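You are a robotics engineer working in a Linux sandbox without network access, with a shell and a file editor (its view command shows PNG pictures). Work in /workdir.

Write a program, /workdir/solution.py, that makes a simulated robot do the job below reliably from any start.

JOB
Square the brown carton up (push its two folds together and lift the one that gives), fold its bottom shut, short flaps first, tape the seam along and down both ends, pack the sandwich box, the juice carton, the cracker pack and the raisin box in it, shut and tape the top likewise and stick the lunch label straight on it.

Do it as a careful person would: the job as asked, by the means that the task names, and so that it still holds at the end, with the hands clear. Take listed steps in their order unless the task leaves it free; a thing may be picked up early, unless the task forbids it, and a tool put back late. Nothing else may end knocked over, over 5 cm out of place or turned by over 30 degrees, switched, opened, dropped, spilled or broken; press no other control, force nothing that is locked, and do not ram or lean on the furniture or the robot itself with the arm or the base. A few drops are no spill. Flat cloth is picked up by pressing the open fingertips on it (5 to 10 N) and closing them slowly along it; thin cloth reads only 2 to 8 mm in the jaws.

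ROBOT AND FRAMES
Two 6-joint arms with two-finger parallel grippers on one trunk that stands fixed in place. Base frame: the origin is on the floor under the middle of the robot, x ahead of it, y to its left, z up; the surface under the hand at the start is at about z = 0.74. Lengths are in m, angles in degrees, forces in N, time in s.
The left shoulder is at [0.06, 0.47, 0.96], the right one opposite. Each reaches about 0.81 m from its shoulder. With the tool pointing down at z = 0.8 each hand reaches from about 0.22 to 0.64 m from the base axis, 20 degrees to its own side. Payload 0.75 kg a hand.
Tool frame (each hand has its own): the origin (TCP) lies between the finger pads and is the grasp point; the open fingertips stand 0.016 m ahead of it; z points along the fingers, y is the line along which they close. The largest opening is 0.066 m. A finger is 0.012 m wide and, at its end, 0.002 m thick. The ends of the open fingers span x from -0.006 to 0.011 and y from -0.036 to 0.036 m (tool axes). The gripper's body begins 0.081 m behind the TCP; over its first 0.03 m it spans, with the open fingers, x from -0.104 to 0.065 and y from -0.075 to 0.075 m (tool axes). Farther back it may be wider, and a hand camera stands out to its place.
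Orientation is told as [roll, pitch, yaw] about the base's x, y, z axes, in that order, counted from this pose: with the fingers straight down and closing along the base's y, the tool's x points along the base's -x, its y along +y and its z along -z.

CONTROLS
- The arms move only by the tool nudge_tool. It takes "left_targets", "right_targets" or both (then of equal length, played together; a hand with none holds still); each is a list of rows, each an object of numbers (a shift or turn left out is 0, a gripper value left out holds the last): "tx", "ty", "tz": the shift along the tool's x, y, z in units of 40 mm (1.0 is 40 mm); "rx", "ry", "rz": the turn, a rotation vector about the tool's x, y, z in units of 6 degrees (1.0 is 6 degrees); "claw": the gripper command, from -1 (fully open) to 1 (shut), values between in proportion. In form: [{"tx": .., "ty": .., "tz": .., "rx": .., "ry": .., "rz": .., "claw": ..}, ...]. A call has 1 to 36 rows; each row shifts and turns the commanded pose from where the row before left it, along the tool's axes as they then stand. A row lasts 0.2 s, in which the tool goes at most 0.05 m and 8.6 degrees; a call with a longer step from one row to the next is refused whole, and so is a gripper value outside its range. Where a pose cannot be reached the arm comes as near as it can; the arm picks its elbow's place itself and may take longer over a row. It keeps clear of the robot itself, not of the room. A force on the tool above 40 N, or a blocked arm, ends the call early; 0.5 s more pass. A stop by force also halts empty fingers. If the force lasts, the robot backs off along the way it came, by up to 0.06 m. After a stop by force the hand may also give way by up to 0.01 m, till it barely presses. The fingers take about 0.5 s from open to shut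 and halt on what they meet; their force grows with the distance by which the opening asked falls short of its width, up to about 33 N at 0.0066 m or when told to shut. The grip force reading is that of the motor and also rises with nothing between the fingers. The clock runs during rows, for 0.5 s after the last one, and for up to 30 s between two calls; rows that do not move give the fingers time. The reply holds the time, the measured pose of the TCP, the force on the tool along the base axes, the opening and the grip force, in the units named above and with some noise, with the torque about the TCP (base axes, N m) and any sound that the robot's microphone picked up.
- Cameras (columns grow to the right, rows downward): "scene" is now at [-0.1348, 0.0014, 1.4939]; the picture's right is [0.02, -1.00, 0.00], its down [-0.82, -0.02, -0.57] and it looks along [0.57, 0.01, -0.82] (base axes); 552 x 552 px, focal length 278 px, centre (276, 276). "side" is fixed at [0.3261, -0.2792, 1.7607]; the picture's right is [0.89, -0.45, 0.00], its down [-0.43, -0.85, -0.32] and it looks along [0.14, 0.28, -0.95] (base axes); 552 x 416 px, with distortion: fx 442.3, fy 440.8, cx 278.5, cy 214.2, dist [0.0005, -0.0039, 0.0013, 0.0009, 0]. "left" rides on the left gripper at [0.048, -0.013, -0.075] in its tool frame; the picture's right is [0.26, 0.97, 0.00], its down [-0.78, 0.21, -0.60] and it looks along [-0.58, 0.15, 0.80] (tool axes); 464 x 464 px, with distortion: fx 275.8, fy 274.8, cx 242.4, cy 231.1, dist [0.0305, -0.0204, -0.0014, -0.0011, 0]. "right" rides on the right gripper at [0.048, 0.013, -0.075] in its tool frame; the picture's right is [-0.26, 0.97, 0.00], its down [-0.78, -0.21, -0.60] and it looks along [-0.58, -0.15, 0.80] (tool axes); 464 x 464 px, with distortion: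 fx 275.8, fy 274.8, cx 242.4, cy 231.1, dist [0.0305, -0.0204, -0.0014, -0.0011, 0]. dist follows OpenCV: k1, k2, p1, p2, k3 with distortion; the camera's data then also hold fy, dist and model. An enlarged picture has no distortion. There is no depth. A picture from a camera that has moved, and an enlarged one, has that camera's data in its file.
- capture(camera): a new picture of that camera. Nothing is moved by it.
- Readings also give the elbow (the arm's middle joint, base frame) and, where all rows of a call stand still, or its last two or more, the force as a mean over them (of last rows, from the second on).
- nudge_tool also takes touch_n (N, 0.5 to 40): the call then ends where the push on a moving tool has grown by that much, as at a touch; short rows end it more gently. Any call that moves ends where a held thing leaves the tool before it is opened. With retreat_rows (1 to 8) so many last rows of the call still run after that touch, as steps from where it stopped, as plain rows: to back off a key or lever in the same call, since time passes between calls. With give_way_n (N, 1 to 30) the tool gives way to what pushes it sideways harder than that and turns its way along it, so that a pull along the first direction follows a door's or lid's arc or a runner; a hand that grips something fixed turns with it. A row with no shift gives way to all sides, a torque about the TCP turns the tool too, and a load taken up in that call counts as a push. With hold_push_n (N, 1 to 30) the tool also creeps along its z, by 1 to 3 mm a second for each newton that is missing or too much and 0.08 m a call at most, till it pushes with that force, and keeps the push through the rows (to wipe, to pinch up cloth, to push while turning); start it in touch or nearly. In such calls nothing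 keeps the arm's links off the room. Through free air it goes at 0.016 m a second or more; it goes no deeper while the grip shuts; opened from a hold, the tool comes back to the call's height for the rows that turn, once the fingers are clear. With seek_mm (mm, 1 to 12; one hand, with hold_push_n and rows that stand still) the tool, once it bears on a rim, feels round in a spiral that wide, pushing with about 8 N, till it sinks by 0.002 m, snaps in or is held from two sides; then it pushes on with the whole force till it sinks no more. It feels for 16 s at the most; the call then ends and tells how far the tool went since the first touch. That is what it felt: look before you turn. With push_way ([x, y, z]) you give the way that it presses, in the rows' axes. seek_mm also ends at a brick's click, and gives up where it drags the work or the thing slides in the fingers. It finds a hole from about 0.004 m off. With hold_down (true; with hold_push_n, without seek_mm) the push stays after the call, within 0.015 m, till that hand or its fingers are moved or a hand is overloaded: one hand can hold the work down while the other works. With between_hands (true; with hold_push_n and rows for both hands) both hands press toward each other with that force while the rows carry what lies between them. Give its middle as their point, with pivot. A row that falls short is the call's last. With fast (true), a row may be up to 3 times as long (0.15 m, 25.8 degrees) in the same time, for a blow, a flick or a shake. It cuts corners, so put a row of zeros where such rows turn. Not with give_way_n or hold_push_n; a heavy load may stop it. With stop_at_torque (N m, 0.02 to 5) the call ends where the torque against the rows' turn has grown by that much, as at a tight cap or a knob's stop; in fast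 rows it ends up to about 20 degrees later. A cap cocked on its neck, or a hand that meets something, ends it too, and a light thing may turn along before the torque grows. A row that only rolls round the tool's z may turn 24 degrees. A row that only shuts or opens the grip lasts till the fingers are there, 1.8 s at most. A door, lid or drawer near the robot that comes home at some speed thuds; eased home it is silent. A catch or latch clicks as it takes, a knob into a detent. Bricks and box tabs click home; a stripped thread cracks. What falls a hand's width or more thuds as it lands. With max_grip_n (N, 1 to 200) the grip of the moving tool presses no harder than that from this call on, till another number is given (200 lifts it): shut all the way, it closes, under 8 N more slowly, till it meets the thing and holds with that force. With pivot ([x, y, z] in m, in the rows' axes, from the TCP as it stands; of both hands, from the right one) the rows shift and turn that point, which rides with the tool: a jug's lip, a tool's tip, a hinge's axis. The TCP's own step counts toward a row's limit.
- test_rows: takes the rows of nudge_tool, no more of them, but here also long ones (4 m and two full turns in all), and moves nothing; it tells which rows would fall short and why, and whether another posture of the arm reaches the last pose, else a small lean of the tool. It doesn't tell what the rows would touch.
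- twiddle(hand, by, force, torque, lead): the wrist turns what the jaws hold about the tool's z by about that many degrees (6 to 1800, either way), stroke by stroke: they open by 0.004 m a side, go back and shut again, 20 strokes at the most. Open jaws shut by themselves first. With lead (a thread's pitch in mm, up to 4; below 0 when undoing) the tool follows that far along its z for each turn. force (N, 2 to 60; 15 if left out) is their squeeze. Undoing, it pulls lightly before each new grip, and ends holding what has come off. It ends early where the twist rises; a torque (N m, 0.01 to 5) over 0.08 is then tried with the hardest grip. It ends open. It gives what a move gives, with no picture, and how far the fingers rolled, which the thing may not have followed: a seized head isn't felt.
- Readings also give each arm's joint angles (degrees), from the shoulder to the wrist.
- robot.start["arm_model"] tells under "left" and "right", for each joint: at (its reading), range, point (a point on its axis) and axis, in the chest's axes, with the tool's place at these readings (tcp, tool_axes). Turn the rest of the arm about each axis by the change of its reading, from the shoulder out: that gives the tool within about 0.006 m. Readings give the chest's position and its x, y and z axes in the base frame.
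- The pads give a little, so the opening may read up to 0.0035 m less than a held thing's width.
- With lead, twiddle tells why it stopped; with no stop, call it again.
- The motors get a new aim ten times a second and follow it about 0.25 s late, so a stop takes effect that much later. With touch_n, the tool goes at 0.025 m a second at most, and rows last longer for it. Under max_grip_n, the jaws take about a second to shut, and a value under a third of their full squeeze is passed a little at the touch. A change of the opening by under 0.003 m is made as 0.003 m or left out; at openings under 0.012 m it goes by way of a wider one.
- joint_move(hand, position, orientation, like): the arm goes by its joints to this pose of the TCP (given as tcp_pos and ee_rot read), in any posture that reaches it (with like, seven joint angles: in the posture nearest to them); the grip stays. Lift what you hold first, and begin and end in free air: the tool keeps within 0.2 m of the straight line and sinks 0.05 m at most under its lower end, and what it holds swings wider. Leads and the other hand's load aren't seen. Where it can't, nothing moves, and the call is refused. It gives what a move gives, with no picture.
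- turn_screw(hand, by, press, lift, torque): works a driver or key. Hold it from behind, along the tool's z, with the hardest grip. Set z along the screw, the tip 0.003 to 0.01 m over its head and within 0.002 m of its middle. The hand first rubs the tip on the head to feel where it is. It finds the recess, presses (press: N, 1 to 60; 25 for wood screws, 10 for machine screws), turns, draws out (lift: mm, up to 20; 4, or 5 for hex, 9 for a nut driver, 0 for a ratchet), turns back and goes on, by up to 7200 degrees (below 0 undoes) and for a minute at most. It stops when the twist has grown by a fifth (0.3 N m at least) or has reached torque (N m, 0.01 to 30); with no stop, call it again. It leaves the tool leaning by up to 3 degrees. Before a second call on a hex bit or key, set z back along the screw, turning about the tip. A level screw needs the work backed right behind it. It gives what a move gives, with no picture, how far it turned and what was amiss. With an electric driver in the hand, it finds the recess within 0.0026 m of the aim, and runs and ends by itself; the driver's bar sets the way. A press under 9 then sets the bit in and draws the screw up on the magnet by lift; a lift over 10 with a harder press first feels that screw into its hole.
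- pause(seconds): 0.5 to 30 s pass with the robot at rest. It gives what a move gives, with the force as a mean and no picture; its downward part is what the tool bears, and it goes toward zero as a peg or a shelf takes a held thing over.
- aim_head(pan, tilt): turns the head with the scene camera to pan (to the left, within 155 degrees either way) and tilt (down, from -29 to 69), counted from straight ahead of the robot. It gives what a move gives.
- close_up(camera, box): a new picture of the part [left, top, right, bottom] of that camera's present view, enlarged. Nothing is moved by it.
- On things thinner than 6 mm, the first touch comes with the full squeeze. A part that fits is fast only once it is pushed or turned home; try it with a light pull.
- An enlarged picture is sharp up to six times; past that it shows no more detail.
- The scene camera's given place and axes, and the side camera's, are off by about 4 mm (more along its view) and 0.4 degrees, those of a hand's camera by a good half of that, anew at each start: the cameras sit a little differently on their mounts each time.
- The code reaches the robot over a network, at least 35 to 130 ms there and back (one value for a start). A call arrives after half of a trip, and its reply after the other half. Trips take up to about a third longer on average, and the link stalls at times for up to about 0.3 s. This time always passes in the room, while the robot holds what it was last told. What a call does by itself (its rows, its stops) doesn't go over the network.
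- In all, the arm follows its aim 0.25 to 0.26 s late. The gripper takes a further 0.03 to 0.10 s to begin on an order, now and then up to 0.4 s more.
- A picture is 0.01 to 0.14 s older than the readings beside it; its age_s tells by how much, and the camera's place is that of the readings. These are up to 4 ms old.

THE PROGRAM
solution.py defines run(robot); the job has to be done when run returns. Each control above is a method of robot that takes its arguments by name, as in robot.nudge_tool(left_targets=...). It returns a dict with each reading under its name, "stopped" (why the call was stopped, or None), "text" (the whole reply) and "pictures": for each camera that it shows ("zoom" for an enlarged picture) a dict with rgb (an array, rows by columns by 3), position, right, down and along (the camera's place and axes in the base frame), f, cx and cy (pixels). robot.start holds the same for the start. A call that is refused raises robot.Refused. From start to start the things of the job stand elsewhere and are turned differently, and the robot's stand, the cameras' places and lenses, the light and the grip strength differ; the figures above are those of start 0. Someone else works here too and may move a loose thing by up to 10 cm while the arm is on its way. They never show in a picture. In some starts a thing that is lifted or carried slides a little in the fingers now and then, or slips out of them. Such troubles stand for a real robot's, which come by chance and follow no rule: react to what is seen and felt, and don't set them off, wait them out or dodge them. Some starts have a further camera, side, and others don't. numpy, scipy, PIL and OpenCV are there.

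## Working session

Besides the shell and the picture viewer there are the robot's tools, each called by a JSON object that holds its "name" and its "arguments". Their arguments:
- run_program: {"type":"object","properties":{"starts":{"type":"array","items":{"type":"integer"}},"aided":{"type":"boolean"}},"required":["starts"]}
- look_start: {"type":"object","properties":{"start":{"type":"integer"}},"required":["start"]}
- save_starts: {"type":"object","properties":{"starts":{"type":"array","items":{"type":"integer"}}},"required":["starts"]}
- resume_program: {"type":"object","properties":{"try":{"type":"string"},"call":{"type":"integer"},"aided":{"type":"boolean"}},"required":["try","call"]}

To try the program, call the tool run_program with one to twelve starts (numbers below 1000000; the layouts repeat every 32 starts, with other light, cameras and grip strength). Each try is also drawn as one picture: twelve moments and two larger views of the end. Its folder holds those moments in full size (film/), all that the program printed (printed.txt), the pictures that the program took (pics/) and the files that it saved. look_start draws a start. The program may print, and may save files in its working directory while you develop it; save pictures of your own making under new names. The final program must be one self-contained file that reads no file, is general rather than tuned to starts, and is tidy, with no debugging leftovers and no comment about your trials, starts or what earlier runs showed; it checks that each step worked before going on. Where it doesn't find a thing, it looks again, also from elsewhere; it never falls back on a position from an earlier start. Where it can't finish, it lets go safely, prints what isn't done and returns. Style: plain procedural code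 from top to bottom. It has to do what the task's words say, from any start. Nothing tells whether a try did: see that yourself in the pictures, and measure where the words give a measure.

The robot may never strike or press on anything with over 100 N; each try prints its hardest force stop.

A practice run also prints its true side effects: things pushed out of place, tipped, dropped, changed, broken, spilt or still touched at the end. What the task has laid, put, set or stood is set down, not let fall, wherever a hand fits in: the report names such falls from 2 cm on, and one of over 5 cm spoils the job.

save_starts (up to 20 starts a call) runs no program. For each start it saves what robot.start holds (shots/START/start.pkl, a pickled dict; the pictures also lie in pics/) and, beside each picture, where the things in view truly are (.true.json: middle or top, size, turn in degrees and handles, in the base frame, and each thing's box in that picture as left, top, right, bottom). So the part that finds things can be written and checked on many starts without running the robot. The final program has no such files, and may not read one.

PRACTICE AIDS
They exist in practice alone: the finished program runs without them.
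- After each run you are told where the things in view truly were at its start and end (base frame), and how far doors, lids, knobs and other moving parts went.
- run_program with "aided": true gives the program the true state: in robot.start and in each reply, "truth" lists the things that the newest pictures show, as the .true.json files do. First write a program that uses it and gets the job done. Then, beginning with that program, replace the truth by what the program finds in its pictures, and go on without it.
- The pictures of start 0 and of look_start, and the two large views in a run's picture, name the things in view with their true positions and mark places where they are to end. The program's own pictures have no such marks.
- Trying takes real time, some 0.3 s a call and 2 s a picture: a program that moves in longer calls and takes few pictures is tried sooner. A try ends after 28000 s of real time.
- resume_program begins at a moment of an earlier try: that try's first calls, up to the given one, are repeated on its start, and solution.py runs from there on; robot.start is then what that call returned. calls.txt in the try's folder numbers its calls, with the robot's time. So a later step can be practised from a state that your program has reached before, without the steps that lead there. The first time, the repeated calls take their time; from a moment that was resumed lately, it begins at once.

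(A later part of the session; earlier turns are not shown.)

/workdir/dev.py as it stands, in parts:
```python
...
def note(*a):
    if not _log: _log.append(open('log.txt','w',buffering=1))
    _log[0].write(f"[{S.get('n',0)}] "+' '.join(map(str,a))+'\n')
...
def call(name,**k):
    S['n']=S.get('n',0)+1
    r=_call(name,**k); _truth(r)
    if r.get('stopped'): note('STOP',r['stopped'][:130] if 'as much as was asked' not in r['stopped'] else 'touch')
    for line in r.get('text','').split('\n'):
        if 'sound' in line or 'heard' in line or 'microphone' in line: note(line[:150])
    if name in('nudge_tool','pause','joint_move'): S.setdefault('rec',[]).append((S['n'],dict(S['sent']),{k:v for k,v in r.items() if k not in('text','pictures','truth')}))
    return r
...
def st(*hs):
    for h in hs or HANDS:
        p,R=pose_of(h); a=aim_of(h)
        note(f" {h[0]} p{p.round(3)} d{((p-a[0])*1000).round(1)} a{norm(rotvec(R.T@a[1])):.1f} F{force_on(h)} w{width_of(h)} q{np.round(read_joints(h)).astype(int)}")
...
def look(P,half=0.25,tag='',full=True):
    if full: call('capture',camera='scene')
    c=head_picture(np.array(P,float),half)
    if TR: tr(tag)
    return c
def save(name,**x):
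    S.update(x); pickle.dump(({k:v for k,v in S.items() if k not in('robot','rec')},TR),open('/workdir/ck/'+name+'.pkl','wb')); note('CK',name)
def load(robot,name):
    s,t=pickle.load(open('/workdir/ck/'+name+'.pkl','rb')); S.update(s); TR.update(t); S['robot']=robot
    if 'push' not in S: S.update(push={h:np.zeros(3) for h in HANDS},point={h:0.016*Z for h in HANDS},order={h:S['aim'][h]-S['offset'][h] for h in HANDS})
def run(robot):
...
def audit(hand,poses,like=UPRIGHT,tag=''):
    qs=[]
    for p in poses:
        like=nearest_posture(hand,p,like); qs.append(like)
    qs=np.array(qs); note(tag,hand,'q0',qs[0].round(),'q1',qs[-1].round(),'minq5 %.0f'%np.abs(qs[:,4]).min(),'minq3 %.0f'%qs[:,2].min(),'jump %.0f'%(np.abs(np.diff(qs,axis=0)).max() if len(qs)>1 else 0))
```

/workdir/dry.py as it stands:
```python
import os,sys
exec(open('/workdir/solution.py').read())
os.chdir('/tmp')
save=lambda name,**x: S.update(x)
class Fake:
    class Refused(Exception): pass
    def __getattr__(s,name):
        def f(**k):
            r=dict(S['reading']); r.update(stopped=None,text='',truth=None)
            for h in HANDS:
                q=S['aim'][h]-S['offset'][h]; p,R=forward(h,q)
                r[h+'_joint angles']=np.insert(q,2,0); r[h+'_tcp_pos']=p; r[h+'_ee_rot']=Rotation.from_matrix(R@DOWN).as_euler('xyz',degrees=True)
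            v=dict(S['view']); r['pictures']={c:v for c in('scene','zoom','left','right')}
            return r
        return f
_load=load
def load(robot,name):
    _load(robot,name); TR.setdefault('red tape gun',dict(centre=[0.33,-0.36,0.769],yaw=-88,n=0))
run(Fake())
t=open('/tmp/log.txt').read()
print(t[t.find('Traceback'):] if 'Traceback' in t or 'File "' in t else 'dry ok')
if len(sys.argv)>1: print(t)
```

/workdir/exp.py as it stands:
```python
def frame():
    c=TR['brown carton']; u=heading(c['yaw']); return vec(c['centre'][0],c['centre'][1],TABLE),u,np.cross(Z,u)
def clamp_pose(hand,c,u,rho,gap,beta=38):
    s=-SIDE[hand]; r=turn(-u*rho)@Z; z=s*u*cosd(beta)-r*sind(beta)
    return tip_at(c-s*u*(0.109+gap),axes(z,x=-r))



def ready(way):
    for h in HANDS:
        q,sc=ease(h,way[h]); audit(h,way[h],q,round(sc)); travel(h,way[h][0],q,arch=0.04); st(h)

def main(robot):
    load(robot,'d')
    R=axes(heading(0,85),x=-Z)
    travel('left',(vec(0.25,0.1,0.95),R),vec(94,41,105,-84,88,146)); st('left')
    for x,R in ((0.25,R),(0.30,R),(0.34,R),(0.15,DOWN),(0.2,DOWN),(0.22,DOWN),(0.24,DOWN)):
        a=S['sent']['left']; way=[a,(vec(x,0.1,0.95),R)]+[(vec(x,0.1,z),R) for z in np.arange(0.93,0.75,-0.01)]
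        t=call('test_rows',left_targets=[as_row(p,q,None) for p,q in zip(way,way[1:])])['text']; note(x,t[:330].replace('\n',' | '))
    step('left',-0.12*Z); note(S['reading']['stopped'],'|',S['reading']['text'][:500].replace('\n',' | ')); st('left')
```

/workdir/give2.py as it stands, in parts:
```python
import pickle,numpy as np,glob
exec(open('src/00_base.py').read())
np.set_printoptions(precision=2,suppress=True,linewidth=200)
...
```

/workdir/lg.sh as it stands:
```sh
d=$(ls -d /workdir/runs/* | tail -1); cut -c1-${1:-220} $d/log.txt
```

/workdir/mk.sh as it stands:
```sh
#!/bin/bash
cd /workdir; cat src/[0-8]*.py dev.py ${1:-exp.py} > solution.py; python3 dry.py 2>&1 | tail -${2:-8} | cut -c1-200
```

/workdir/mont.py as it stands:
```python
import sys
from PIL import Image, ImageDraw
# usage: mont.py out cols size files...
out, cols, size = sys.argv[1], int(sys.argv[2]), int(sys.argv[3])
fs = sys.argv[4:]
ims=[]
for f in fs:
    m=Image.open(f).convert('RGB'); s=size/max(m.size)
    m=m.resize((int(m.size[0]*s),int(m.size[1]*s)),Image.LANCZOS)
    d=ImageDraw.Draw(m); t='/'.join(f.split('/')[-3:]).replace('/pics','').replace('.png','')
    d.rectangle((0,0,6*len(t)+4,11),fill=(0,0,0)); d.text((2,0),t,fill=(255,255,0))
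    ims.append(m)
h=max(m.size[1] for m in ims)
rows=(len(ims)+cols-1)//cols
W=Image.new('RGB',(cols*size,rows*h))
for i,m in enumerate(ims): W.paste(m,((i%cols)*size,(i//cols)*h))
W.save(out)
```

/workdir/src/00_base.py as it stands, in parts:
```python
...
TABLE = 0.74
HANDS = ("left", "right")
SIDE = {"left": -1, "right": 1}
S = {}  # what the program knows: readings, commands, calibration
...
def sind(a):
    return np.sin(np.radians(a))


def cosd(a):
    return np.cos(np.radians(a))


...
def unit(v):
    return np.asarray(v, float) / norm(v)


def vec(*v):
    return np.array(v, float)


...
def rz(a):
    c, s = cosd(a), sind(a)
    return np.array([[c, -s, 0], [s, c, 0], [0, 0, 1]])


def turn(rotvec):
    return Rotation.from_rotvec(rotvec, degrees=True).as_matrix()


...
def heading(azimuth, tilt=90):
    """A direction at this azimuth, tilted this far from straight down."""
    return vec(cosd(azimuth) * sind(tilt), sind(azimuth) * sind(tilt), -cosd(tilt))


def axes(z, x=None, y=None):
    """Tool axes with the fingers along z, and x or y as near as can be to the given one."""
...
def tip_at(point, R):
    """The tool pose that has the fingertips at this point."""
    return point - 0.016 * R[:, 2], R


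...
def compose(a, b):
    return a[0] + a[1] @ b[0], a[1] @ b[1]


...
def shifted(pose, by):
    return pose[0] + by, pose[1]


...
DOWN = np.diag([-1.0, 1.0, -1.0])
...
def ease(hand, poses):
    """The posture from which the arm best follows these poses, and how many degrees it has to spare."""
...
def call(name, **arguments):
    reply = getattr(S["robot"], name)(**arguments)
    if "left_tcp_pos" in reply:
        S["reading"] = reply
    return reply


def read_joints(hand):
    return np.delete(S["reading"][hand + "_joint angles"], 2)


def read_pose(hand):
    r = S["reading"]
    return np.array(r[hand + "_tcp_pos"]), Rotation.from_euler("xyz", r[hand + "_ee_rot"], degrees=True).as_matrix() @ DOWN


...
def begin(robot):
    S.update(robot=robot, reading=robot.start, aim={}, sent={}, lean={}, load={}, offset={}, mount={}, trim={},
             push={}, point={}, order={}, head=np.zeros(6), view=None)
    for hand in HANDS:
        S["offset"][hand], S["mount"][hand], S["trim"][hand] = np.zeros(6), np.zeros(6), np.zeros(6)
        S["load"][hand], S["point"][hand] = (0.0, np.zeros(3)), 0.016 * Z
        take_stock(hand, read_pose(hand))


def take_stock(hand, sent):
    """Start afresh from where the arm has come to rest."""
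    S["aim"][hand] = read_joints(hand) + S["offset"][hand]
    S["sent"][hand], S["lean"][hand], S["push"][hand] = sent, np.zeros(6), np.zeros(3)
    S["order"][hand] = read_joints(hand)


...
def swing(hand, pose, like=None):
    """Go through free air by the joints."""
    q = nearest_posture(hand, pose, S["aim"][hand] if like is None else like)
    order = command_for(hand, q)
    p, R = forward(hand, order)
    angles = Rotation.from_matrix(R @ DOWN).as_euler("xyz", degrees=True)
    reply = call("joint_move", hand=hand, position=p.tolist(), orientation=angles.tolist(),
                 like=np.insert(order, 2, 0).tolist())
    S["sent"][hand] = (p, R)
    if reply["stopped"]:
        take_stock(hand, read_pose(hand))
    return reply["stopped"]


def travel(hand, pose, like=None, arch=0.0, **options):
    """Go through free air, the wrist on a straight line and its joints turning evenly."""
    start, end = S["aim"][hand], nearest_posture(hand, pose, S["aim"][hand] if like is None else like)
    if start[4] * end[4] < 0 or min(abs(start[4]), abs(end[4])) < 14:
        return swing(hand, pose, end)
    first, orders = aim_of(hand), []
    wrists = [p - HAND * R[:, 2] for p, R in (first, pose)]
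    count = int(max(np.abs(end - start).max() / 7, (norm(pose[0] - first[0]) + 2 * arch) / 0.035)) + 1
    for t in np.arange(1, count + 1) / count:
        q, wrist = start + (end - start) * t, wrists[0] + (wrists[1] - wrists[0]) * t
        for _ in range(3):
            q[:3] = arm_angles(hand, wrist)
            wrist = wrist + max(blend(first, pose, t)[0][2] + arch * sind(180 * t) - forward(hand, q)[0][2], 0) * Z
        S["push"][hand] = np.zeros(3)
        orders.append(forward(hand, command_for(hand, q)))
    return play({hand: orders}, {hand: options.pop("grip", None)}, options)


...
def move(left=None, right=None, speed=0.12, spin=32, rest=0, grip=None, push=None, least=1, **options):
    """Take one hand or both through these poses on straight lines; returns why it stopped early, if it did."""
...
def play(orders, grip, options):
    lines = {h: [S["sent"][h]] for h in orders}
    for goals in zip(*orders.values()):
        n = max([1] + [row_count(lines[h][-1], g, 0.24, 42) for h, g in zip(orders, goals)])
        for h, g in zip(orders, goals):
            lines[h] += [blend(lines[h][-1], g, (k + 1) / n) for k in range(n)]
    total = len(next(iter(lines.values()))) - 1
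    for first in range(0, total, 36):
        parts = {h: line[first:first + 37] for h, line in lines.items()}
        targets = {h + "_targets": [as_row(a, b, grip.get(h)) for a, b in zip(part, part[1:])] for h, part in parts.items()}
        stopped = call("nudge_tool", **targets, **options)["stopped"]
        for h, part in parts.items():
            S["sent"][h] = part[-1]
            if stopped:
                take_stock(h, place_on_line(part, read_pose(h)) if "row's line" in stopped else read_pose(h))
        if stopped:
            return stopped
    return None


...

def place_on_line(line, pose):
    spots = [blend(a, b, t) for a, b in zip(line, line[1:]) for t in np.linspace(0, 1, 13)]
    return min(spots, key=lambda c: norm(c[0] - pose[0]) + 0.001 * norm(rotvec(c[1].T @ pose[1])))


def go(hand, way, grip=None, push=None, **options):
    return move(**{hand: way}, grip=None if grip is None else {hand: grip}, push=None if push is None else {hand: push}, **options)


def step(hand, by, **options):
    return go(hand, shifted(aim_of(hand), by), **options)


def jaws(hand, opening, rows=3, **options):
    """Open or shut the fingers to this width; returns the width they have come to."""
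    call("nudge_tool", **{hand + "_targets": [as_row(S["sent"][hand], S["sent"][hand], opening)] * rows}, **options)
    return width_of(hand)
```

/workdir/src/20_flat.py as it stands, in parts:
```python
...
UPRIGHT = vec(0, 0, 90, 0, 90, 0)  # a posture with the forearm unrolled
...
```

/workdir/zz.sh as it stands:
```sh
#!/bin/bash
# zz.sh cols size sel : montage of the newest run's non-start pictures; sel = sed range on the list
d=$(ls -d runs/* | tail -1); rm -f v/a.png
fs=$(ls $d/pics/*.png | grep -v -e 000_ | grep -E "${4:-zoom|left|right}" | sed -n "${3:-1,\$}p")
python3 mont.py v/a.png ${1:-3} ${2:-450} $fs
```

```bash
cd /workdir
python3 - <<'E'
s=open('src/00_base.py').read()
s=s.replace('''        stopped = call("nudge_tool", **targets, **options)["stopped"]
''','''        reply = call("nudge_tool", **targets, **options)
        stopped = reply["stopped"] or ("out of reach" if "out of reach" in reply["text"] else None)
''')
s=s.replace('''take_stock(h, place_on_line(part, read_pose(h)) if "row's line" in stopped else read_pose(h))''','''take_stock(h, read_pose(h))''')
s=s[:s.index('def place_on_line')]+s[s.index('def go(hand'):]
s=s.replace('''    S["order"][hand] = read_joints(hand)
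''','''    S["order"][hand], S["lost"][hand] = read_joints(hand), True
''')
s=s.replace("push={}, point={}, order={},","push={}, point={}, order={}, lost={},")
s=s.replace('''    S["sent"][hand] = (p, R)
    if reply''','''    S["sent"][hand], S["lost"][hand] = (p, R), False
    if reply''')
s=s.replace("if start[4] * end[4] < 0 or min(","if S[\"lost\"][hand] or start[4] * end[4] < 0 or min(")
open('src/00_base.py','w').write(s)
s=open('dev.py').read()
s=s.replace("    if 'push' not in S:","    S.setdefault('lost',{h:False for h in HANDS})\n    if 'push' not in S:")
s=s.replace("        if 'sound' in line","        if 'out of reach' in line or 'sound' in line")
open('dev.py','w').write(s)
s=open('/workdir/exp.py').read()
s=s[:s.index('def clamp_pose(')]+'''
def clamp_pose(hand,c,u,half,rho,beta=9):
    s=-SIDE[hand]; r=turn(-u*rho)@Z; z=s*u*cosd(beta)-r*sind(beta)
    return tip_at(c-s*u*half,axes(z,x=-r))
def ready(way):
    for h in HANDS:
        q,sc=ease(h,way[h]); audit(h,way[h],q,round(sc)); travel(h,way[h][0],q,arch=0.04)
def roll(c0,u0,c1,u1,half,r0,r1,grasp,top):
    def P(h,t,gap=0,z=None):
        c=c0+(c1-c0)*t; u=unit(u0+(u1-u0)*t); r=r0+(r1-r0)*t
        if z is not None: c[2]=z
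        return clamp_pose(h,c+turn(-u*(r-r0))@grasp,u,half+gap,r)
    way={h:[P(h,t,0,top) for t in np.linspace(0,1,10)] for h in HANDS}
    ready({h:[shifted(P(h,0,0.025),0.12*Z),P(h,0,0.02)]+way[h] for h in HANDS})
    move(*[P(h,0,0.015) for h in HANDS],grip={h:0.066 for h in HANDS})
    move(*[P(h,0) for h in HANDS],speed=0.04); move(*[P(h,0) for h in HANDS],push={'left':10*u0,'right':-10*u0},least=3); look(c0,0.26,'clamped',False)
    move(*[way[h] for h in HANDS],speed=0.08,push={'left':10*u1,'right':-10*u1}); st(); look(c0,0.26,'rolled',False)
    move(*[P(h,1) for h in HANDS],speed=0.05); look(c0,0.26,'down',False)
    move(*[P(h,1,0.02) for h in HANDS],push={h:0*Z for h in HANDS},speed=0.06)
    move(*[shifted(P(h,1,0.04),0.15*Z) for h in HANDS])
def main(robot):
    load(robot,'d'); O,u,w=frame(); c0=O+0.079*Z; c1=vec(0.37,-0.01,TABLE+0.1275)
    roll(c0,u,c1,-Y,0.109,-45,45,vec(-0.012,0,0.025),TABLE+0.165)
    u=-Y; w=X; c=c1; rim=TABLE+0.174
    def ori(t,fw=0.15): return axes(unit(-Z*cosd(t)+u*sind(t)+fw*X),x=-w)
    def F(h,phi,off=0.0055):
        s=-SIDE[h]; d=s*u*sind(phi)+Z*cosd(phi); n=-s*u*cosd(phi)+Z*sind(phi); t=np.interp(phi,(0,90,135),(35,27,22))
        return tip_at(vec(c[0]+0.012,c[1],rim)-s*u*0.105+0.06*d+off*n,ori(s*t,0.12))
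    for h in HANDS: travel(h,F(h,0,0.04),UPRIGHT,arch=0.03,grip=0)
    st(); look(c1,0.26,'stands'); save('e')
    for top,hold in ((90,0),(130,0),(130,15)):
        an=np.arange(0,top+1,10); move(*[[F(h,a) for a in an] for h in HANDS],speed=0.07); st(); look(c,0.26,top,False)
        if hold: call('pause',seconds=hold)
        an=np.arange(top,-1,-10); move(*[[F(h,a,0.012) for a in an] for h in HANDS],speed=0.07); call('pause',seconds=3); look(c,0.26,'free',False)
    save('f')
'''
open('/workdir/exp.py','w').write(s)
E
./mk.sh;  python3 dry.py v | grep q0
```

```text
dry ok
[89] 22 left q0 [ 29.  20. 121. -65. -63. -10.] q1 [ 24.  33. 110. -80. -75.  82.] minq5 63 minq3 110 jump 21
[90] 22 right q0 [ 14.  16. 128. -77. -73. -11.] q1 [ 21.  32. 112. -82. -76.  81.] minq5 71 minq3 112 jump 23
```

{"name": "resume_program", "arguments": {"try": "028_start13", "call": 89, "aided": true}}

```text
start 13: the program ran to its end; ended at 205 s after 32 calls; force stops 0; side effects: none; picture: runs/034_start13/film.png
truly, at the start (base frame, m): brown carton middle [0.434, 0.088, 0.742], turned -79.0 degrees; sandwich box middle [0.519, 0.501, 0.764], turned 3.0 degrees; brown carton inside top [0.391, 0.079, 0.818], turned -79.0 degrees; juice carton middle [0.524, 0.423, 0.763], turned 3.0 degrees; cracker pack middle [0.527, 0.35, 0.758], turned 3.0 degrees; raisin box middle [0.531, 0.28, 0.755], turned 3.0 degrees; lunch label middle [0.506, -0.289, 0.815], turned -84.0 degrees; brown carton back bottom flap middle [0.375, -0.076, 0.751], turned to 0.0 degrees (shut 90.0, open 0.0); brown carton back wall middle [0.462, -0.06, 0.751], turned to 178.0 degrees (shut 90.0, open 0.0); brown carton front bottom flap middle [0.347, 0.071, 0.742], turned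 to 0.0 degrees (shut 90.0, open 0.0); brown carton left bottom flap middle [0.345, 0.102, 0.748], turned to 0.0 degrees (shut 90.0, open 0.0); brown carton left wall middle [0.429, 0.117, 0.748], turned to 2.0 degrees (shut 90.0, open 0.0); brown carton back top flap middle [0.549, -0.043, 0.751], turned to 0.0 degrees (shut 90.0, open 0.0); brown carton front top flap middle [0.522, 0.104, 0.742], turned to 0.0 degrees (shut 90.0, open 0.0); brown carton left top flap middle [0.512, 0.133, 0.748], turned to 0.0 degrees (shut 90.0, open 0.0); lunch tray middle [0.525, 0.393, 0.745], turned 3.0 degrees
truly, at the end (base frame, m): brown carton middle [0.284, -0.003, 0.866], turned -88.0 degrees; sandwich box middle [0.519, 0.501, 0.764], turned 3.0 degrees; brown carton inside top [0.361, -0.001, 0.911], turned -88.0 degrees; juice carton middle [0.524, 0.423, 0.763], turned 3.0 degrees; cracker pack middle [0.527, 0.35, 0.758], turned 3.0 degrees; raisin box middle [0.531, 0.28, 0.755], turned 3.0 degrees; lunch label middle [0.506, -0.289, 0.815], turned -84.0 degrees; brown carton left bottom flap middle [0.358, 0.065, 0.921], turned to 78.9 degrees (shut 90.0, open 0.0); brown carton right bottom flap middle [0.364, -0.074, 0.921], turned to 78.9 degrees (shut 90.0, open 0.0); brown carton left wall middle [0.358, 0.102, 0.866], turned to 87.5 degrees (shut 90.0, open 0.0); brown carton right wall middle [0.364, -0.111, 0.866], turned to 87.5 degrees (shut 90.0, open 0.0); brown carton back bottom flap middle [0.438, -0.005, 0.955], turned to 0.0 degrees (shut 90.0, open 0.0); brown carton front bottom flap middle [0.284, -0.003, 0.955], turned to 0.1 degrees (shut 90.0, open 0.0); brown carton back wall middle [0.438, -0.005, 0.866], turned to 92.5 degrees (shut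 90.0, open 0.0); brown carton left top flap middle [0.358, 0.102, 0.782], turned to -0.0 degrees (shut 90.0, open 0.0); brown carton right top flap middle [0.364, -0.111, 0.782], turned to -0.0 degrees (shut 90.0, open 0.0)
truly, parts that move: brown carton back bottom flap turns from 90 (shut) to 0 (open) degrees: 0 at the start, 0 to 0 on the way, 0 at the end; brown carton back wall turns from 90 (shut) to 0 (open) degrees: 178 at the start, 88.5 to 178 on the way, 92.5 at the end; brown carton front bottom flap turns from 90 (shut) to 0 (open) degrees: 0 at the start, 0 to 0.2 on the way, 0.1 at the end; brown carton left bottom flap turns from 90 (shut) to 0 (open) degrees: 0 at the start, 0 to 131.1 on the way, 78.9 at the end; brown carton left wall turns from 90 (shut) to 0 (open) degrees: 2 at the start, 2 to 91.5 on the way, 87.5 at the end; brown carton back top flap turns from 90 (shut) to 0 (open) degrees: 0 at the start, 0 to 0.3 on the way, 0.2 at the end; brown carton front top flap turns from 90 (shut) to 0 (open) degrees: 0 at the start, 0 to 0 on the way, 0 at the end; brown carton left top flap turns from 90 (shut) to 0 (open) degrees: 0 at the start, 0 to 0 on the way, -0 at the end
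```

```bash
cd /workdir; ./lg.sh | grep -v q0;  ./zz.sh 5 300 '2,11' zoom
```

```text
[95] clamped c[0.402, -0.043, 0.742] y-91.0 t0 lw=91 rw=91
[96]  l p[0.392 0.111 0.918] d[-4.4 -4.2 -0.5] a0.6 F[-8.4 11.6  3.5] w0.0657 q[ 25  33 111 -84 -74  83]
[96]  r p[ 0.399 -0.138  0.919] d[ 2.1 -3.   0.1] a0.5 F[ -6.2 -12.1   1.6] w0.066 q[ 21  31 112 -80 -78  83]
[97] rolled c[0.292, -0.012, 0.906] y-88.0 t90 lw=89 rw=89
[99] down c[0.293, -0.011, 0.87] y-88.0 t90 lw=90 rw=90
[103]  l p[0.381 0.144 0.988] d[ 0.6 -0.   1.1] a0.4 F[ 0.7 -1.4 -4.9] w0.0657 q[ 36   5 106  29  47  21]
[103]  r p[ 0.381 -0.165  0.986] d[ 0.4 -0.7 -0.9] a0.1 F[ 1.7  1.7 -4.8] w0.066 q[ 33   2 108  36  46  19]
[105] stands c[0.289, -0.01, 0.866] y-89.0 t90 lw=90 rw=90
[105] CK e
[106]  l p[0.392 0.049 0.944] d[12.   7.1 10.5] a1.8 F[-3.2  8.1  9.1] w0.0653 q[48 21 88 13 46 42]
[106]  r p[ 0.392 -0.07   0.942] d[12.4 -7.6  7.9] a1.8 F[-4.4 -6.6  5.4] w0.066 q[46 18 92 20 42 40]
[107] 90 c[0.296, -0.004, 0.866] y-88.0 t90 lbf=97 lw=88 rbf=100 rw=88
[110] free c[0.287, -0.004, 0.866] y-88.0 t90 lbf=48 lw=88 rbf=50 rw=88
[111]  l p[0.381 0.041 0.919] d[  1.  -11.   24.3] a3.3 F[ 3.6 -6.5 21.5] w0.064 q[51 24 89 10 44 44]
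[111]  r p[ 0.381 -0.06   0.916] d[ 0.9 11.6 21.7] a3.2 F[ 4.1  5.9 20.1] w0.0644 q[48 21 93 17 40 42]
[112] 130 c[0.29, -0.004, 0.866] y-88.0 t90 lbf=131 lw=88 rbf=131 rw=88
[115] free c[0.287, -0.004, 0.866] y-89.0 t90 lbf=71 lw=88 rbf=71 rw=88
[116]  l p[0.382 0.04  0.918] d[  1.5 -11.5  23.7] a3.3 F[ 5.7 -8.8 21. ] w0.0637 q[50 24 89 10 44 44]
[116]  r p[ 0.381 -0.06   0.916] d[ 0.9 11.8 21.9] a3.2 F[ 4.3  8.7 21. ] w0.0644 q[48 21 93 16 40 42]
[117] 130 c[0.288, -0.003, 0.866] y-89.0 t90 lbf=131 lw=88 rbf=131 rw=88
[121] free c[0.284, -0.003, 0.866] y-88.0 t90 lbf=79 lw=88 rbf=79 rw=88
[121] CK f
```

```bash
cd /workdir
python3 - <<'E'
s=open('src/00_base.py').read()
s=s.replace('''        return swing(hand, pose, end)
''','''        return swing(hand, pose, end) or ("grip" in options and go(hand, pose, least=3, **options))
''')
open('src/00_base.py','w').write(s)
s=open('/workdir/exp.py').read()
s=s[:s.index('def main(')]+'''
def main(robot):
    load(robot,'f'); c=vec(0.361,-0.004,TABLE+0.178); u=heading(-88); w=np.cross(Z,u)
    def F(h,phi,off=0.0055):
        s=-SIDE[h]; d=s*w*sind(phi)+Z*cosd(phi); n=-s*w*cosd(phi)+Z*sind(phi)
        return tip_at(c-s*w*0.075+0.058*d+off*n,axes(heading(-35,45) if s>0 else heading(90,45),x=-Z))
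    for h in HANDS: step(h,0.05*Z,grip=0)
    ready({h:[shifted(F(h,0,0.035),0.05*Z)]+[F(h,a) for a in range(0,91,10)] for h in HANDS})
    move(*[F(h,0,0.035) for h in HANDS])
    move(*[[F(h,a) for a in range(0,51,10)] for h in HANDS],speed=0.06); st(); look(c,0.2,50,False)
    move(*[[F(h,a) for a in range(60,91,10)] for h in HANDS],speed=0.06,push={h:-2*Z for h in HANDS}); st(); look(c,0.2,90,False)
    call('pause',seconds=30)
    move(*[shifted(F(h,90),0.07*Z+SIDE[h]*0.02*(u+w)) for h in HANDS],speed=0.06,push={h:0*Z for h in HANDS}); look(c,0.2,'free',False)
    travel('right',(vec(0.3,-0.33,1.0),DOWN),UPRIGHT,grip=0.066); look(c,0.2,'free',False); save('g')
    def H(a,z): return tip_at(c+a*u+z*Z,axes(-Z+0.15*u,x=-u))
    ready1('left',[H(-0.07,0.09),H(-0.07,0)]); go('left',H(-0.07,0.07),grip=0.066,least=3); go('left',H(-0.07,0.004),speed=0.05,push=-3*Z); go('left',H(-0.07,0.004),push=-12*Z,least=3); st('left'); look(c,0.2,'held',False)
    look(vec(0.36,-0.36,0.77),0.2); g=TR['red tape gun']; G=(vec(*g['centre']),rz(g['yaw'])); note(g); save('h',G=G)
    T=compose(G,(vec(-0.05,-0.017,-0.010),np.diag([1.,-1,-1])))
    ready1('right',[shifted(T,0.08*Z),T]); go('right',T,speed=0.06); jaws('right',0,5); st('right')
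    S['load']['right']=(0.29,vec(0.06,0,0.04))
    pivot=compose(G,(vec(0.15,0,-0.029),np.eye(3)))[0]; e=G[1][:,0]
    go('right',[shifted(T,0.22*sind(a)*Z+0.2*(1-cosd(a))*e) for a in (10,20,30,40,46)]+[shifted(T,0.24*Z+0.06*e)],speed=0.07); st('right'); look(vec(0.36,-0.3,0.9),0.25); note(TR['red tape gun']); save('i')
def ready1(h,way):
    q,sc=ease(h,way); audit(h,way,q,round(sc)); travel(h,way[0],q,arch=0.03)
'''
open('/workdir/exp.py','w').write(s)
E
./mk.sh;  python3 dry.py v | grep q0
```

```text
dry ok
[123] 17 left q0 [ 80.   9.  95. -41.  50.  65.] q1 [ 68.  20. 100. -49.  30.  70.] minq5 30 minq3 95 jump 9
[124] 22 right q0 [ 38.  35.  54.  38.  65. -61.] q1 [ 45.  24.  92.  51.  41. -78.] minq5 41 minq3 54 jump 17
[135] 24 left q0 [ 51.  24.  64.   5.  85. -37.] q1 [ 51.  26.  78.   5.  69. -38.] minq5 69 minq3 64 jump 16
[142] 19 right q0 [ 29.   8. 126.   0.  46. -65.] q1 [ 29.  22. 128.   0.  30. -65.] minq5 30 minq3 126 jump 15
```

{"name": "resume_program", "arguments": {"try": "034_start13", "call": 121, "aided": true}}

```text
start 13: the program ran to its end; ended at 273 s after 28 calls; force stops 1, the hardest at 42 N; side effects: lunch carton left bottom is still touched; lunch tape gun is still touched; lunch carton back bottom is still touched; picture: runs/035_start13/film.png
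truly, at the start (base frame, m): brown carton middle [0.434, 0.088, 0.742], turned -79.0 degrees; sandwich box middle [0.519, 0.501, 0.764], turned 3.0 degrees; brown carton inside top [0.391, 0.079, 0.818], turned -79.0 degrees; juice carton middle [0.524, 0.423, 0.763], turned 3.0 degrees; cracker pack middle [0.527, 0.35, 0.758], turned 3.0 degrees; raisin box middle [0.531, 0.28, 0.755], turned 3.0 degrees; lunch label middle [0.506, -0.289, 0.815], turned -84.0 degrees; brown carton back bottom flap middle [0.375, -0.076, 0.751], turned to 0.0 degrees (shut 90.0, open 0.0); brown carton back wall middle [0.462, -0.06, 0.751], turned to 178.0 degrees (shut 90.0, open 0.0); brown carton front bottom flap middle [0.347, 0.071, 0.742], turned to 0.0 degrees (shut 90.0, open 0.0); brown carton left bottom flap middle [0.345, 0.102, 0.748], turned to 0.0 degrees (shut 90.0, open 0.0); brown carton left wall middle [0.429, 0.117, 0.748], turned to 2.0 degrees (shut 90.0, open 0.0); brown carton back top flap middle [0.549, -0.043, 0.751], turned to 0.0 degrees (shut 90.0, open 0.0); brown carton front top flap middle [0.522, 0.104, 0.742], turned to 0.0 degrees (shut 90.0, open 0.0); brown carton left top flap middle [0.512, 0.133, 0.748], turned to 0.0 degrees (shut 90.0, open 0.0); lunch tray middle [0.525, 0.393, 0.745], turned 3.0 degrees
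truly, at the end (base frame, m): brown carton middle [0.249, 0.03, 0.866], turned -110.0 degrees; sandwich box middle [0.519, 0.501, 0.764], turned 3.0 degrees; brown carton inside top [0.321, 0.004, 0.911], turned -110.0 degrees; juice carton middle [0.524, 0.423, 0.763], turned 3.0 degrees; cracker pack middle [0.527, 0.35, 0.758], turned 3.0 degrees; raisin box middle [0.531, 0.28, 0.755], turned 3.0 degrees; lunch label middle [0.506, -0.289, 0.815], turned -84.0 degrees; brown carton left bottom flap middle [0.343, 0.067, 0.914], turned to 89.4 degrees (shut 90.0, open 0.0); brown carton left wall middle [0.357, 0.103, 0.866], turned to 88.7 degrees (shut 90.0, open 0.0); red tape gun middle [0.369, -0.426, 0.98], turned -86.0 degrees; brown carton back bottom flap middle [0.392, -0.025, 0.955], turned to 0.5 degrees (shut 90.0, open 0.0); brown carton front bottom flap middle [0.249, 0.03, 0.955], turned to 0.0 degrees (shut 90.0, open 0.0); brown carton back wall middle [0.392, -0.025, 0.866], turned to 91.3 degrees (shut 90.0, open 0.0); brown carton left top flap middle [0.357, 0.103, 0.781], turned to -0.0 degrees (shut 90.0, open 0.0); brown carton right bottom flap middle [0.298, -0.063, 0.921], turned to 78.6 degrees (shut 90.0, open 0.0); brown carton back top flap middle [0.392, -0.025, 0.778], turned to 0.4 degrees (shut 90.0, open 0.0)
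truly, parts that move: brown carton back bottom flap turns from 90 (shut) to 0 (open) degrees: 0 at the start, 0 to 15.3 on the way, 0.5 at the end; brown carton back wall turns from 90 (shut) to 0 (open) degrees: 178 at the start, 88.5 to 178 on the way, 91.3 at the end; brown carton front bottom flap turns from 90 (shut) to 0 (open) degrees: 0 at the start, 0 to 14.9 on the way, 0 at the end; brown carton left bottom flap turns from 90 (shut) to 0 (open) degrees: 0 at the start, 0 to 131.1 on the way, 89.4 at the end; brown carton left wall turns from 90 (shut) to 0 (open) degrees: 2 at the start, 2 to 91.5 on the way, 88.7 at the end; brown carton back top flap turns from 90 (shut) to 0 (open) degrees: 0 at the start, -0.2 to 1.1 on the way, 0.4 at the end; brown carton front top flap turns from 90 (shut) to 0 (open) degrees: 0 at the start, -1.1 to 1.9 on the way, 1.5 at the end; brown carton left top flap turns from 90 (shut) to 0 (open) degrees: 0 at the start, 0 to 0 on the way, -0 at the end
```

```bash
cd /workdir; ./lg.sh | grep -v q0;  ./zz.sh 4 380 '2,9' zoom
```

```text
[127]  l p[ 0.279 -0.017  0.972] d[-38.4 -17.9   1.3] a4.7 F[-14.8   8.8   3.8] w0.0 q[ 75  15  99 -48  36  66]
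[127]  r p[ 0.431 -0.036  0.986] d[ 36.  -21.8  15.4] a4.9 F[21.7  5.8  6.5] w0.0 q[ 40  23  84  47  44 -70]
[128] 50 c[0.288, 0.005, 0.866] y-105.0 t90 bbf=15 fbf=15 ftf=2 lbf=79 lw=90 rbf=79 rw=90
[129] STOP stopped in row 4 (right hand): the force on the tool passed its limit at 42 N (the readings are from after the stop); the commande
[129]  l p[ 0.272 -0.024  0.933] d[-0.5 -0.  -0.2] a0.1 F[-0.4  0.4 -5.3] w0.0 q[ 76  19 100 -51  31  69]
[129]  r p[ 0.445 -0.047  0.988] d[ 0.6 -0.2 -0.3] a0.1 F[-1.1 -2.8 -0.3] w0.0 q[ 38  21  89  53  37 -74]
[130] 90 c[0.295, 0.003, 0.866] y-107.0 t90 bbf=12 fbf=3 ftf=-1 lbf=79 lw=90 rbf=79 rw=90
[133] free c[0.242, 0.024, 0.866] y-108.0 t90 bbf=3 btf=1 lbf=79 lw=90 rbf=79 rw=90
[136] free c[0.242, 0.024, 0.866] y-108.0 t90 bbf=3 lbf=79 lw=90 rbf=79 rw=90
[136] CK g
[140]  l p[0.36  0.071 0.932] d[ 1.8  2.7 -5.5] a0.4 F[-0.9  1.3 10.6] w0.066 q[ 52  26  78   1  70 -37]
[141] held c[0.249, 0.03, 0.866] y-110.0 t90 ftf=2 lbf=89 lw=89 rbf=79
[143]  c[0.249, 0.03, 0.866] y-110.0 t90 ftf=2 lbf=89 lw=89 rbf=79
[143] {'name': 'red tape gun', 'centre': [0.359, -0.366, 0.769], 'size': [0.307, 0.125, 0.058], 'yaw': -86.0, 'tilt': 0, 'foot_top_z': [0.74, 0.798], 'handles': [[0.335, -0.274, 0.769]], 'n': 138}
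[143] CK h
[146]  r p[ 0.337 -0.318  0.756] d[-1.8 -0.9 -2.5] a0.4 F[1.3 0.6 1.6] w0.0201 q[ 29  22 128   1  28 -63]
[147]  r p[ 0.342 -0.377  0.997] d[-0.6 -0.1 -1.7] a0.4 F[  1.7   0.4 -10. ] w0.0198 q[ 18 -10 113   2  75 -73]
[149]  c[0.249, 0.03, 0.866] y-110.0 t90 lbf=89 lw=89 rbf=79
[149] {'name': 'red tape gun', 'centre': [0.369, -0.426, 0.98], 'size': [0.307, 0.125, 0.058], 'yaw': -86.0, 'tilt': 36, 'foot_top_z': [0.862, 1.098], 'handles': [[0.347, -0.353, 1.036]], 'n': 149}
[149] CK i
```

View /workdir/v/a.png

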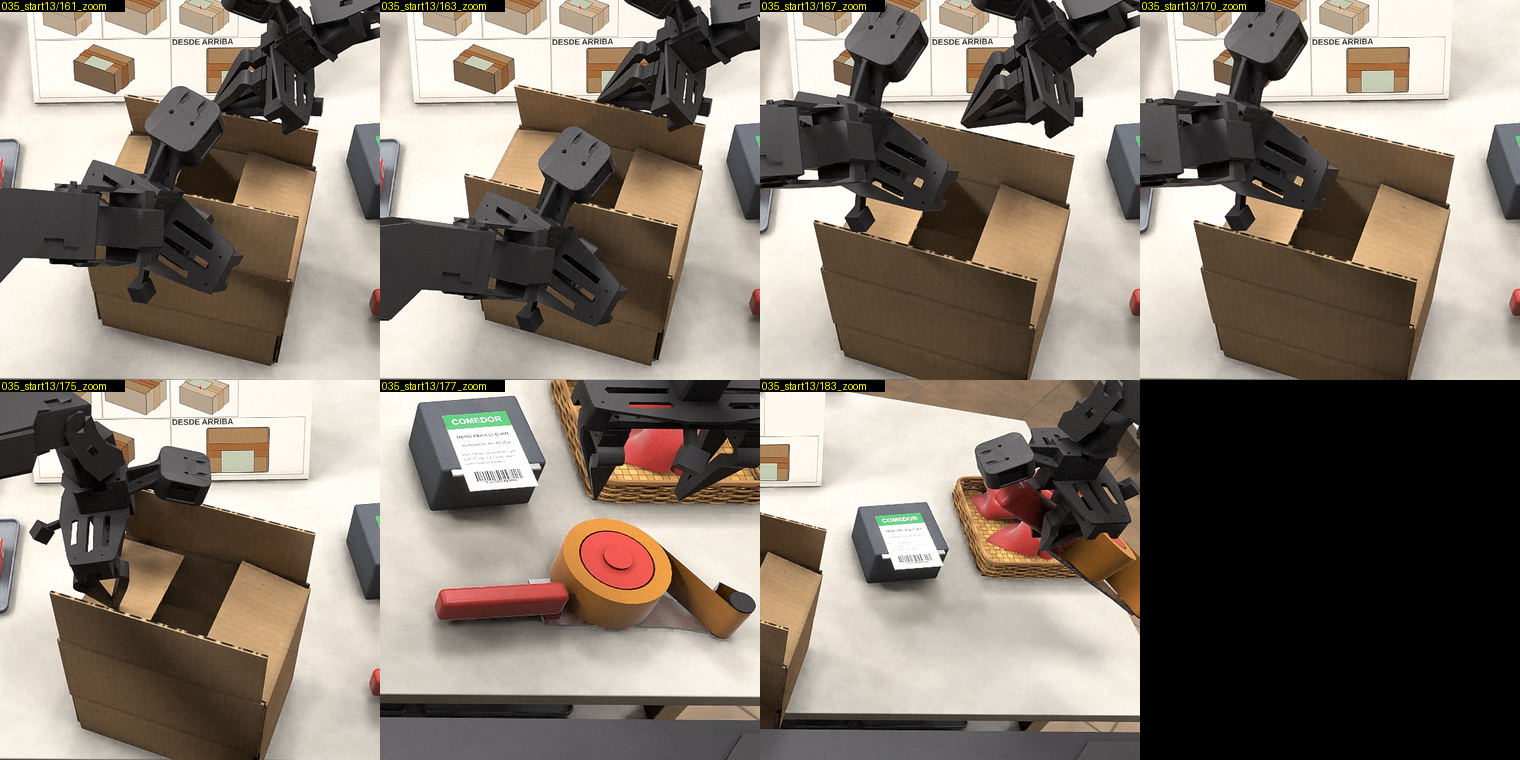

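```bash
cd /workdir
cp exp.py exp_long.py
python3 - <<'E'
s=open('/workdir/exp.py').read()
s=s[:s.index('def main(')]+'''
def main(robot):
    load(robot,'e'); u=-Y; w=X; c=vec(0.366,-0.009,0); rim=TABLE+0.174
    def ori(t,fw=0.15): return axes(unit(-Z*cosd(t)+u*sind(t)+fw*X),x=-w)
    def F(h,phi,off=0.0055):
        s=-SIDE[h]; d=s*u*sind(phi)+Z*cosd(phi); n=-s*u*cosd(phi)+Z*sind(phi); t=np.interp(phi,(0,90,145),(35,27,18))
        return tip_at(vec(c[0]+0.006,c[1],rim)-s*u*0.105+0.06*d+off*n,ori(s*t,0.08))
    move(*[F(h,0,0.04) for h in HANDS],grip={h:0 for h in HANDS},least=4)
    move(*[[F(h,a) for a in range(0,51,10)] for h in HANDS],speed=0.07)
    for hold in (0,15,30,60):
        move(*[[F(h,a) for a in range(60,141,10)] for h in HANDS],speed=0.07); t=time.time()
        for k in range(hold//15): call('pause',seconds=15)
        if hold<20: st()
        look(c+0.9*Z,0.2,(hold,round(time.time()-t,1),S['reading']['clock']),False)
        move(*[[F(h,a,0.008) for a in range(130,49,-10)] for h in HANDS],speed=0.07); look(c+0.9*Z,0.2,'free',False)
    call('pause',seconds=20); look(c+0.9*Z,0.2,'later',False)
    move(*[[F(h,a,0.02) for a in (30,0)] for h in HANDS]); save('f')
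'''
open('/workdir/exp.py','w').write(s)
E
./mk.sh
```

```text
dry ok
```

{"name": "resume_program", "arguments": {"try": "034_start13", "call": 105, "aided": true}}

```text
start 13: the program ran to its end; ended at 314 s after 28 calls; force stops 0; side effects: none; picture: runs/036_start13/film.png
truly, at the start (base frame, m): brown carton middle [0.434, 0.088, 0.742], turned -79.0 degrees; sandwich box middle [0.519, 0.501, 0.764], turned 3.0 degrees; brown carton inside top [0.391, 0.079, 0.818], turned -79.0 degrees; juice carton middle [0.524, 0.423, 0.763], turned 3.0 degrees; cracker pack middle [0.527, 0.35, 0.758], turned 3.0 degrees; raisin box middle [0.531, 0.28, 0.755], turned 3.0 degrees; lunch label middle [0.506, -0.289, 0.815], turned -84.0 degrees; brown carton back bottom flap middle [0.375, -0.076, 0.751], turned to 0.0 degrees (shut 90.0, open 0.0); brown carton back wall middle [0.462, -0.06, 0.751], turned to 178.0 degrees (shut 90.0, open 0.0); brown carton front bottom flap middle [0.347, 0.071, 0.742], turned to 0.0 degrees (shut 90.0, open 0.0); brown carton left bottom flap middle [0.345, 0.102, 0.748], turned to 0.0 degrees (shut 90.0, open 0.0); brown carton left wall middle [0.429, 0.117, 0.748], turned to 2.0 degrees (shut 90.0, open 0.0); brown carton back top flap middle [0.549, -0.043, 0.751], turned to 0.0 degrees (shut 90.0, open 0.0); brown carton front top flap middle [0.522, 0.104, 0.742], turned to 0.0 degrees (shut 90.0, open 0.0); brown carton left top flap middle [0.512, 0.133, 0.748], turned to 0.0 degrees (shut 90.0, open 0.0); lunch tray middle [0.525, 0.393, 0.745], turned 3.0 degrees
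truly, at the end (base frame, m): brown carton middle [0.291, -0.004, 0.866], turned -88.0 degrees; sandwich box middle [0.519, 0.501, 0.764], turned 3.0 degrees; brown carton inside top [0.368, -0.002, 0.911], turned -88.0 degrees; juice carton middle [0.524, 0.423, 0.763], turned 3.0 degrees; cracker pack middle [0.527, 0.35, 0.758], turned 3.0 degrees; raisin box middle [0.531, 0.28, 0.755], turned 3.0 degrees; lunch label middle [0.506, -0.289, 0.815], turned -84.0 degrees; brown carton left bottom flap middle [0.365, 0.066, 0.919], turned to 80.6 degrees (shut 90.0, open 0.0); brown carton right bottom flap middle [0.371, -0.072, 0.92], turned to 80.1 degrees (shut 90.0, open 0.0); brown carton left wall middle [0.365, 0.104, 0.866], turned to 88.9 degrees (shut 90.0, open 0.0); brown carton right wall middle [0.372, -0.11, 0.866], turned to 88.9 degrees (shut 90.0, open 0.0); brown carton back bottom flap middle [0.445, -0.002, 0.955], turned to 0.4 degrees (shut 90.0, open 0.0); brown carton front bottom flap middle [0.291, -0.004, 0.955], turned to 0.1 degrees (shut 90.0, open 0.0); brown carton back wall middle [0.445, -0.002, 0.866], turned to 91.1 degrees (shut 90.0, open 0.0); brown carton left top flap middle [0.365, 0.104, 0.782], turned to -0.0 degrees (shut 90.0, open 0.0); brown carton right top flap middle [0.371, -0.11, 0.782], turned to -0.0 degrees (shut 90.0, open 0.0)
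truly, parts that move: brown carton back bottom flap turns from 90 (shut) to 0 (open) degrees: 0 at the start, 0 to 0.4 on the way, 0.4 at the end; brown carton back wall turns from 90 (shut) to 0 (open) degrees: 178 at the start, 88.5 to 178 on the way, 91.1 at the end; brown carton front bottom flap turns from 90 (shut) to 0 (open) degrees: 0 at the start, 0 to 0.2 on the way, 0.1 at the end; brown carton left bottom flap turns from 90 (shut) to 0 (open) degrees: 0 at the start, 0 to 133.4 on the way, 80.6 at the end; brown carton left wall turns from 90 (shut) to 0 (open) degrees: 2 at the start, 2 to 91.5 on the way, 88.9 at the end; brown carton back top flap turns from 90 (shut) to 0 (open) degrees: 0 at the start, 0 to 0.3 on the way, 0.2 at the end; brown carton front top flap turns from 90 (shut) to 0 (open) degrees: 0 at the start, 0 to 0 on the way, 0 at the end; brown carton left top flap turns from 90 (shut) to 0 (open) degrees: 0 at the start, 0 to 0 on the way, -0 at the end
```

```bash
cd /workdir; ./lg.sh | grep -v q0
```

```text
[108]  l p[0.37  0.056 0.892] d[-0.6 -2.3  5.4] a0.7 F[ 2.8 -3.1  5.6] w0.0 q[51 26 90  8 48 45]
[108]  r p[ 0.371 -0.072  0.892] d[0.  4.  5.5] a0.9 F[1.8 1.6 5. ] w0.0 q[49 23 93 14 44 44]
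[109] (0, 0.0, 165.4) c[0.29, -0.005, 0.866] y-88.0 t90 lbf=131 lw=89 rbf=130 rw=89
[111] free c[0.292, -0.005, 0.866] y-88.0 t90 lbf=67 lw=89 rbf=66 rw=89
[113]  l p[0.37  0.056 0.89 ] d[-0.4 -2.3  3.1] a0.5 F[-0.8 -0.2  5.7] w0.0 q[51 26 90  8 48 45]
[113]  r p[ 0.37  -0.074  0.89 ] d[-0.8  2.7  3. ] a0.4 F[-1.2  0.8  5. ] w0.0 q[49 23 93 14 44 44]
[114] (15, 11.9, 186.0) c[0.291, -0.004, 0.866] y-88.0 t90 lbf=133 lw=89 rbf=132 rw=89
[116] free c[0.291, -0.004, 0.866] y-88.0 t90 lbf=80 lw=89 rbf=80 rw=89
[120] (30, 24.4, 221.9) c[0.291, -0.004, 0.866] y-88.0 t90 lbf=133 lw=89 rbf=132 rw=89
[122] free c[0.291, -0.004, 0.866] y-88.0 t90 lbf=80 lw=89 rbf=80 rw=89
[128] (60, 46.0, 289.1) c[0.291, -0.004, 0.866] y-88.0 t90 lbf=133 lw=89 rbf=133 rw=89
[130] free c[0.291, -0.004, 0.866] y-88.0 t90 lbf=81 lw=89 rbf=80 rw=89
[132] later c[0.291, -0.004, 0.866] y-88.0 t90 lbf=81 lw=89 rbf=80 rw=89
[133] CK f
```

```bash
cd /workdir
python3 - <<'E'
s=open('/workdir/exp.py').read()
s=s[:s.index('def main(')]+'''
def ready1(h,way,**k):
    q,sc=ease(h,way); audit(h,way,q,round(sc)); travel(h,way[0],q,arch=0.03,**k)
def box():
    c=TR['brown carton']; u=heading(c['yaw']); w=np.cross(Z,u); return vec(*c['centre'][:2],TABLE+0.178)+0.077*w,u,w
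def edge_way(c,w,angles):
    way=[]
    for a in angles:
        t=np.interp(a,(35,60,90),(83,62,48)); R=axes(-w*sind(t)-Z*cosd(t),y=-Z); back=np.interp(a,(40,65),(0.025,0)); r=np.interp(a,(55,75),(0.077,0.062))
        p=c+0.075*w+r*(Z*cosd(a)-w*sind(a))+0.004*(w*cosd(a)+Z*sind(a))
        way.append((p-R@vec(0,0.0015+0.4*back,0.016-back),R))
    return way
def main(robot):
    load(robot,'f'); c,u,w=box()
    travel('left',(vec(0.3,0.3,1.05),DOWN),UPRIGHT)
    def pinch(t):
        uu=heading(-88+73*t); return tip_at(c+t*(vec(0.365,-0.01,c[2])-c)-0.077*np.cross(Z,uu)+0.045*Z,axes(-Z-0.1*uu,x=uu))
    way=[pinch(t) for t in np.linspace(0,1,6)]
    ready1('right',[shifted(way[0],0.05*Z)]+way,grip=0.04); go('right',way[0],speed=0.07); jaws('right',0,4)
    go('right',way,spin=25); st('right'); jaws('right',0.03); step('right',0.06*Z); look(c,0.2,'yawed'); save('g'); c,u,w=box()
    def hold(z): return tip_at(c-0.035*w+z*Z,axes(-Z+0.14*w,x=w))
    ready1('right',[hold(0.1),hold(0)],grip=0.066); go('right',hold(0.03)); go('right',hold(-0.018),speed=0.04); look(c,0.2,'plunged',False)
    way=edge_way(c,w,(0,8,16,24,32,40,48,56,64,72,81,90))
    ready1('left',[shifted(way[0],0.03*Z+0.02*w)]+way,grip=0)
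    go('left',way[:4],speed=0.04); st('left'); look(c,0.2,24,False)
    go('left',way[4:7],speed=0.04); st('left'); look(c,0.2,48,False)
    go('right',[hold(0.06),shifted(hold(0.11),-0.05*w)]); look(c,0.2,'out',False)
    go('left',way[7:],speed=0.04,push=-2*Z); go('left',way[-1],push=-8*Z,least=2); st('left'); look(c,0.2,90,False)
    c,u,w=box(); way=edge_way(c,-w,(0,8,16,24,32,40,48,56,64,72,81,90))
    ready1('right',[shifted(way[0],0.03*Z-0.02*w)]+way,grip=0)
    go('right',way,speed=0.05,push=-2*Z); go('right',way[-1],push=-6*Z,least=2); st(); look(c,0.2,'both',False); save('h')
'''
open('/workdir/exp.py','w').write(s)
E
./mk.sh;  python3 dry.py v | grep q0
```

```text
  File "<string>", line 740, in run
  File "<string>", line 807, in main
  File "<string>", line 786, in ready1
  File "<string>", line 758, in audit
  File "<string>", line 170, in nearest_posture
Trouble: the left hand cannot reach [0.457 0.002 1.035]


[134] 23 right q0 [ 62.  31.  52.   3.  93. -29.] q1 [  51.   27.   68.    5.   88. -114.] minq5 82 minq3 52 jump 17
[142] 13 right q0 [  62.   39.   36.   -7.  101. -121.] q1 [  62.   37.   59.   -7.   80. -119.] minq5 80 minq3 36 jump 24
```

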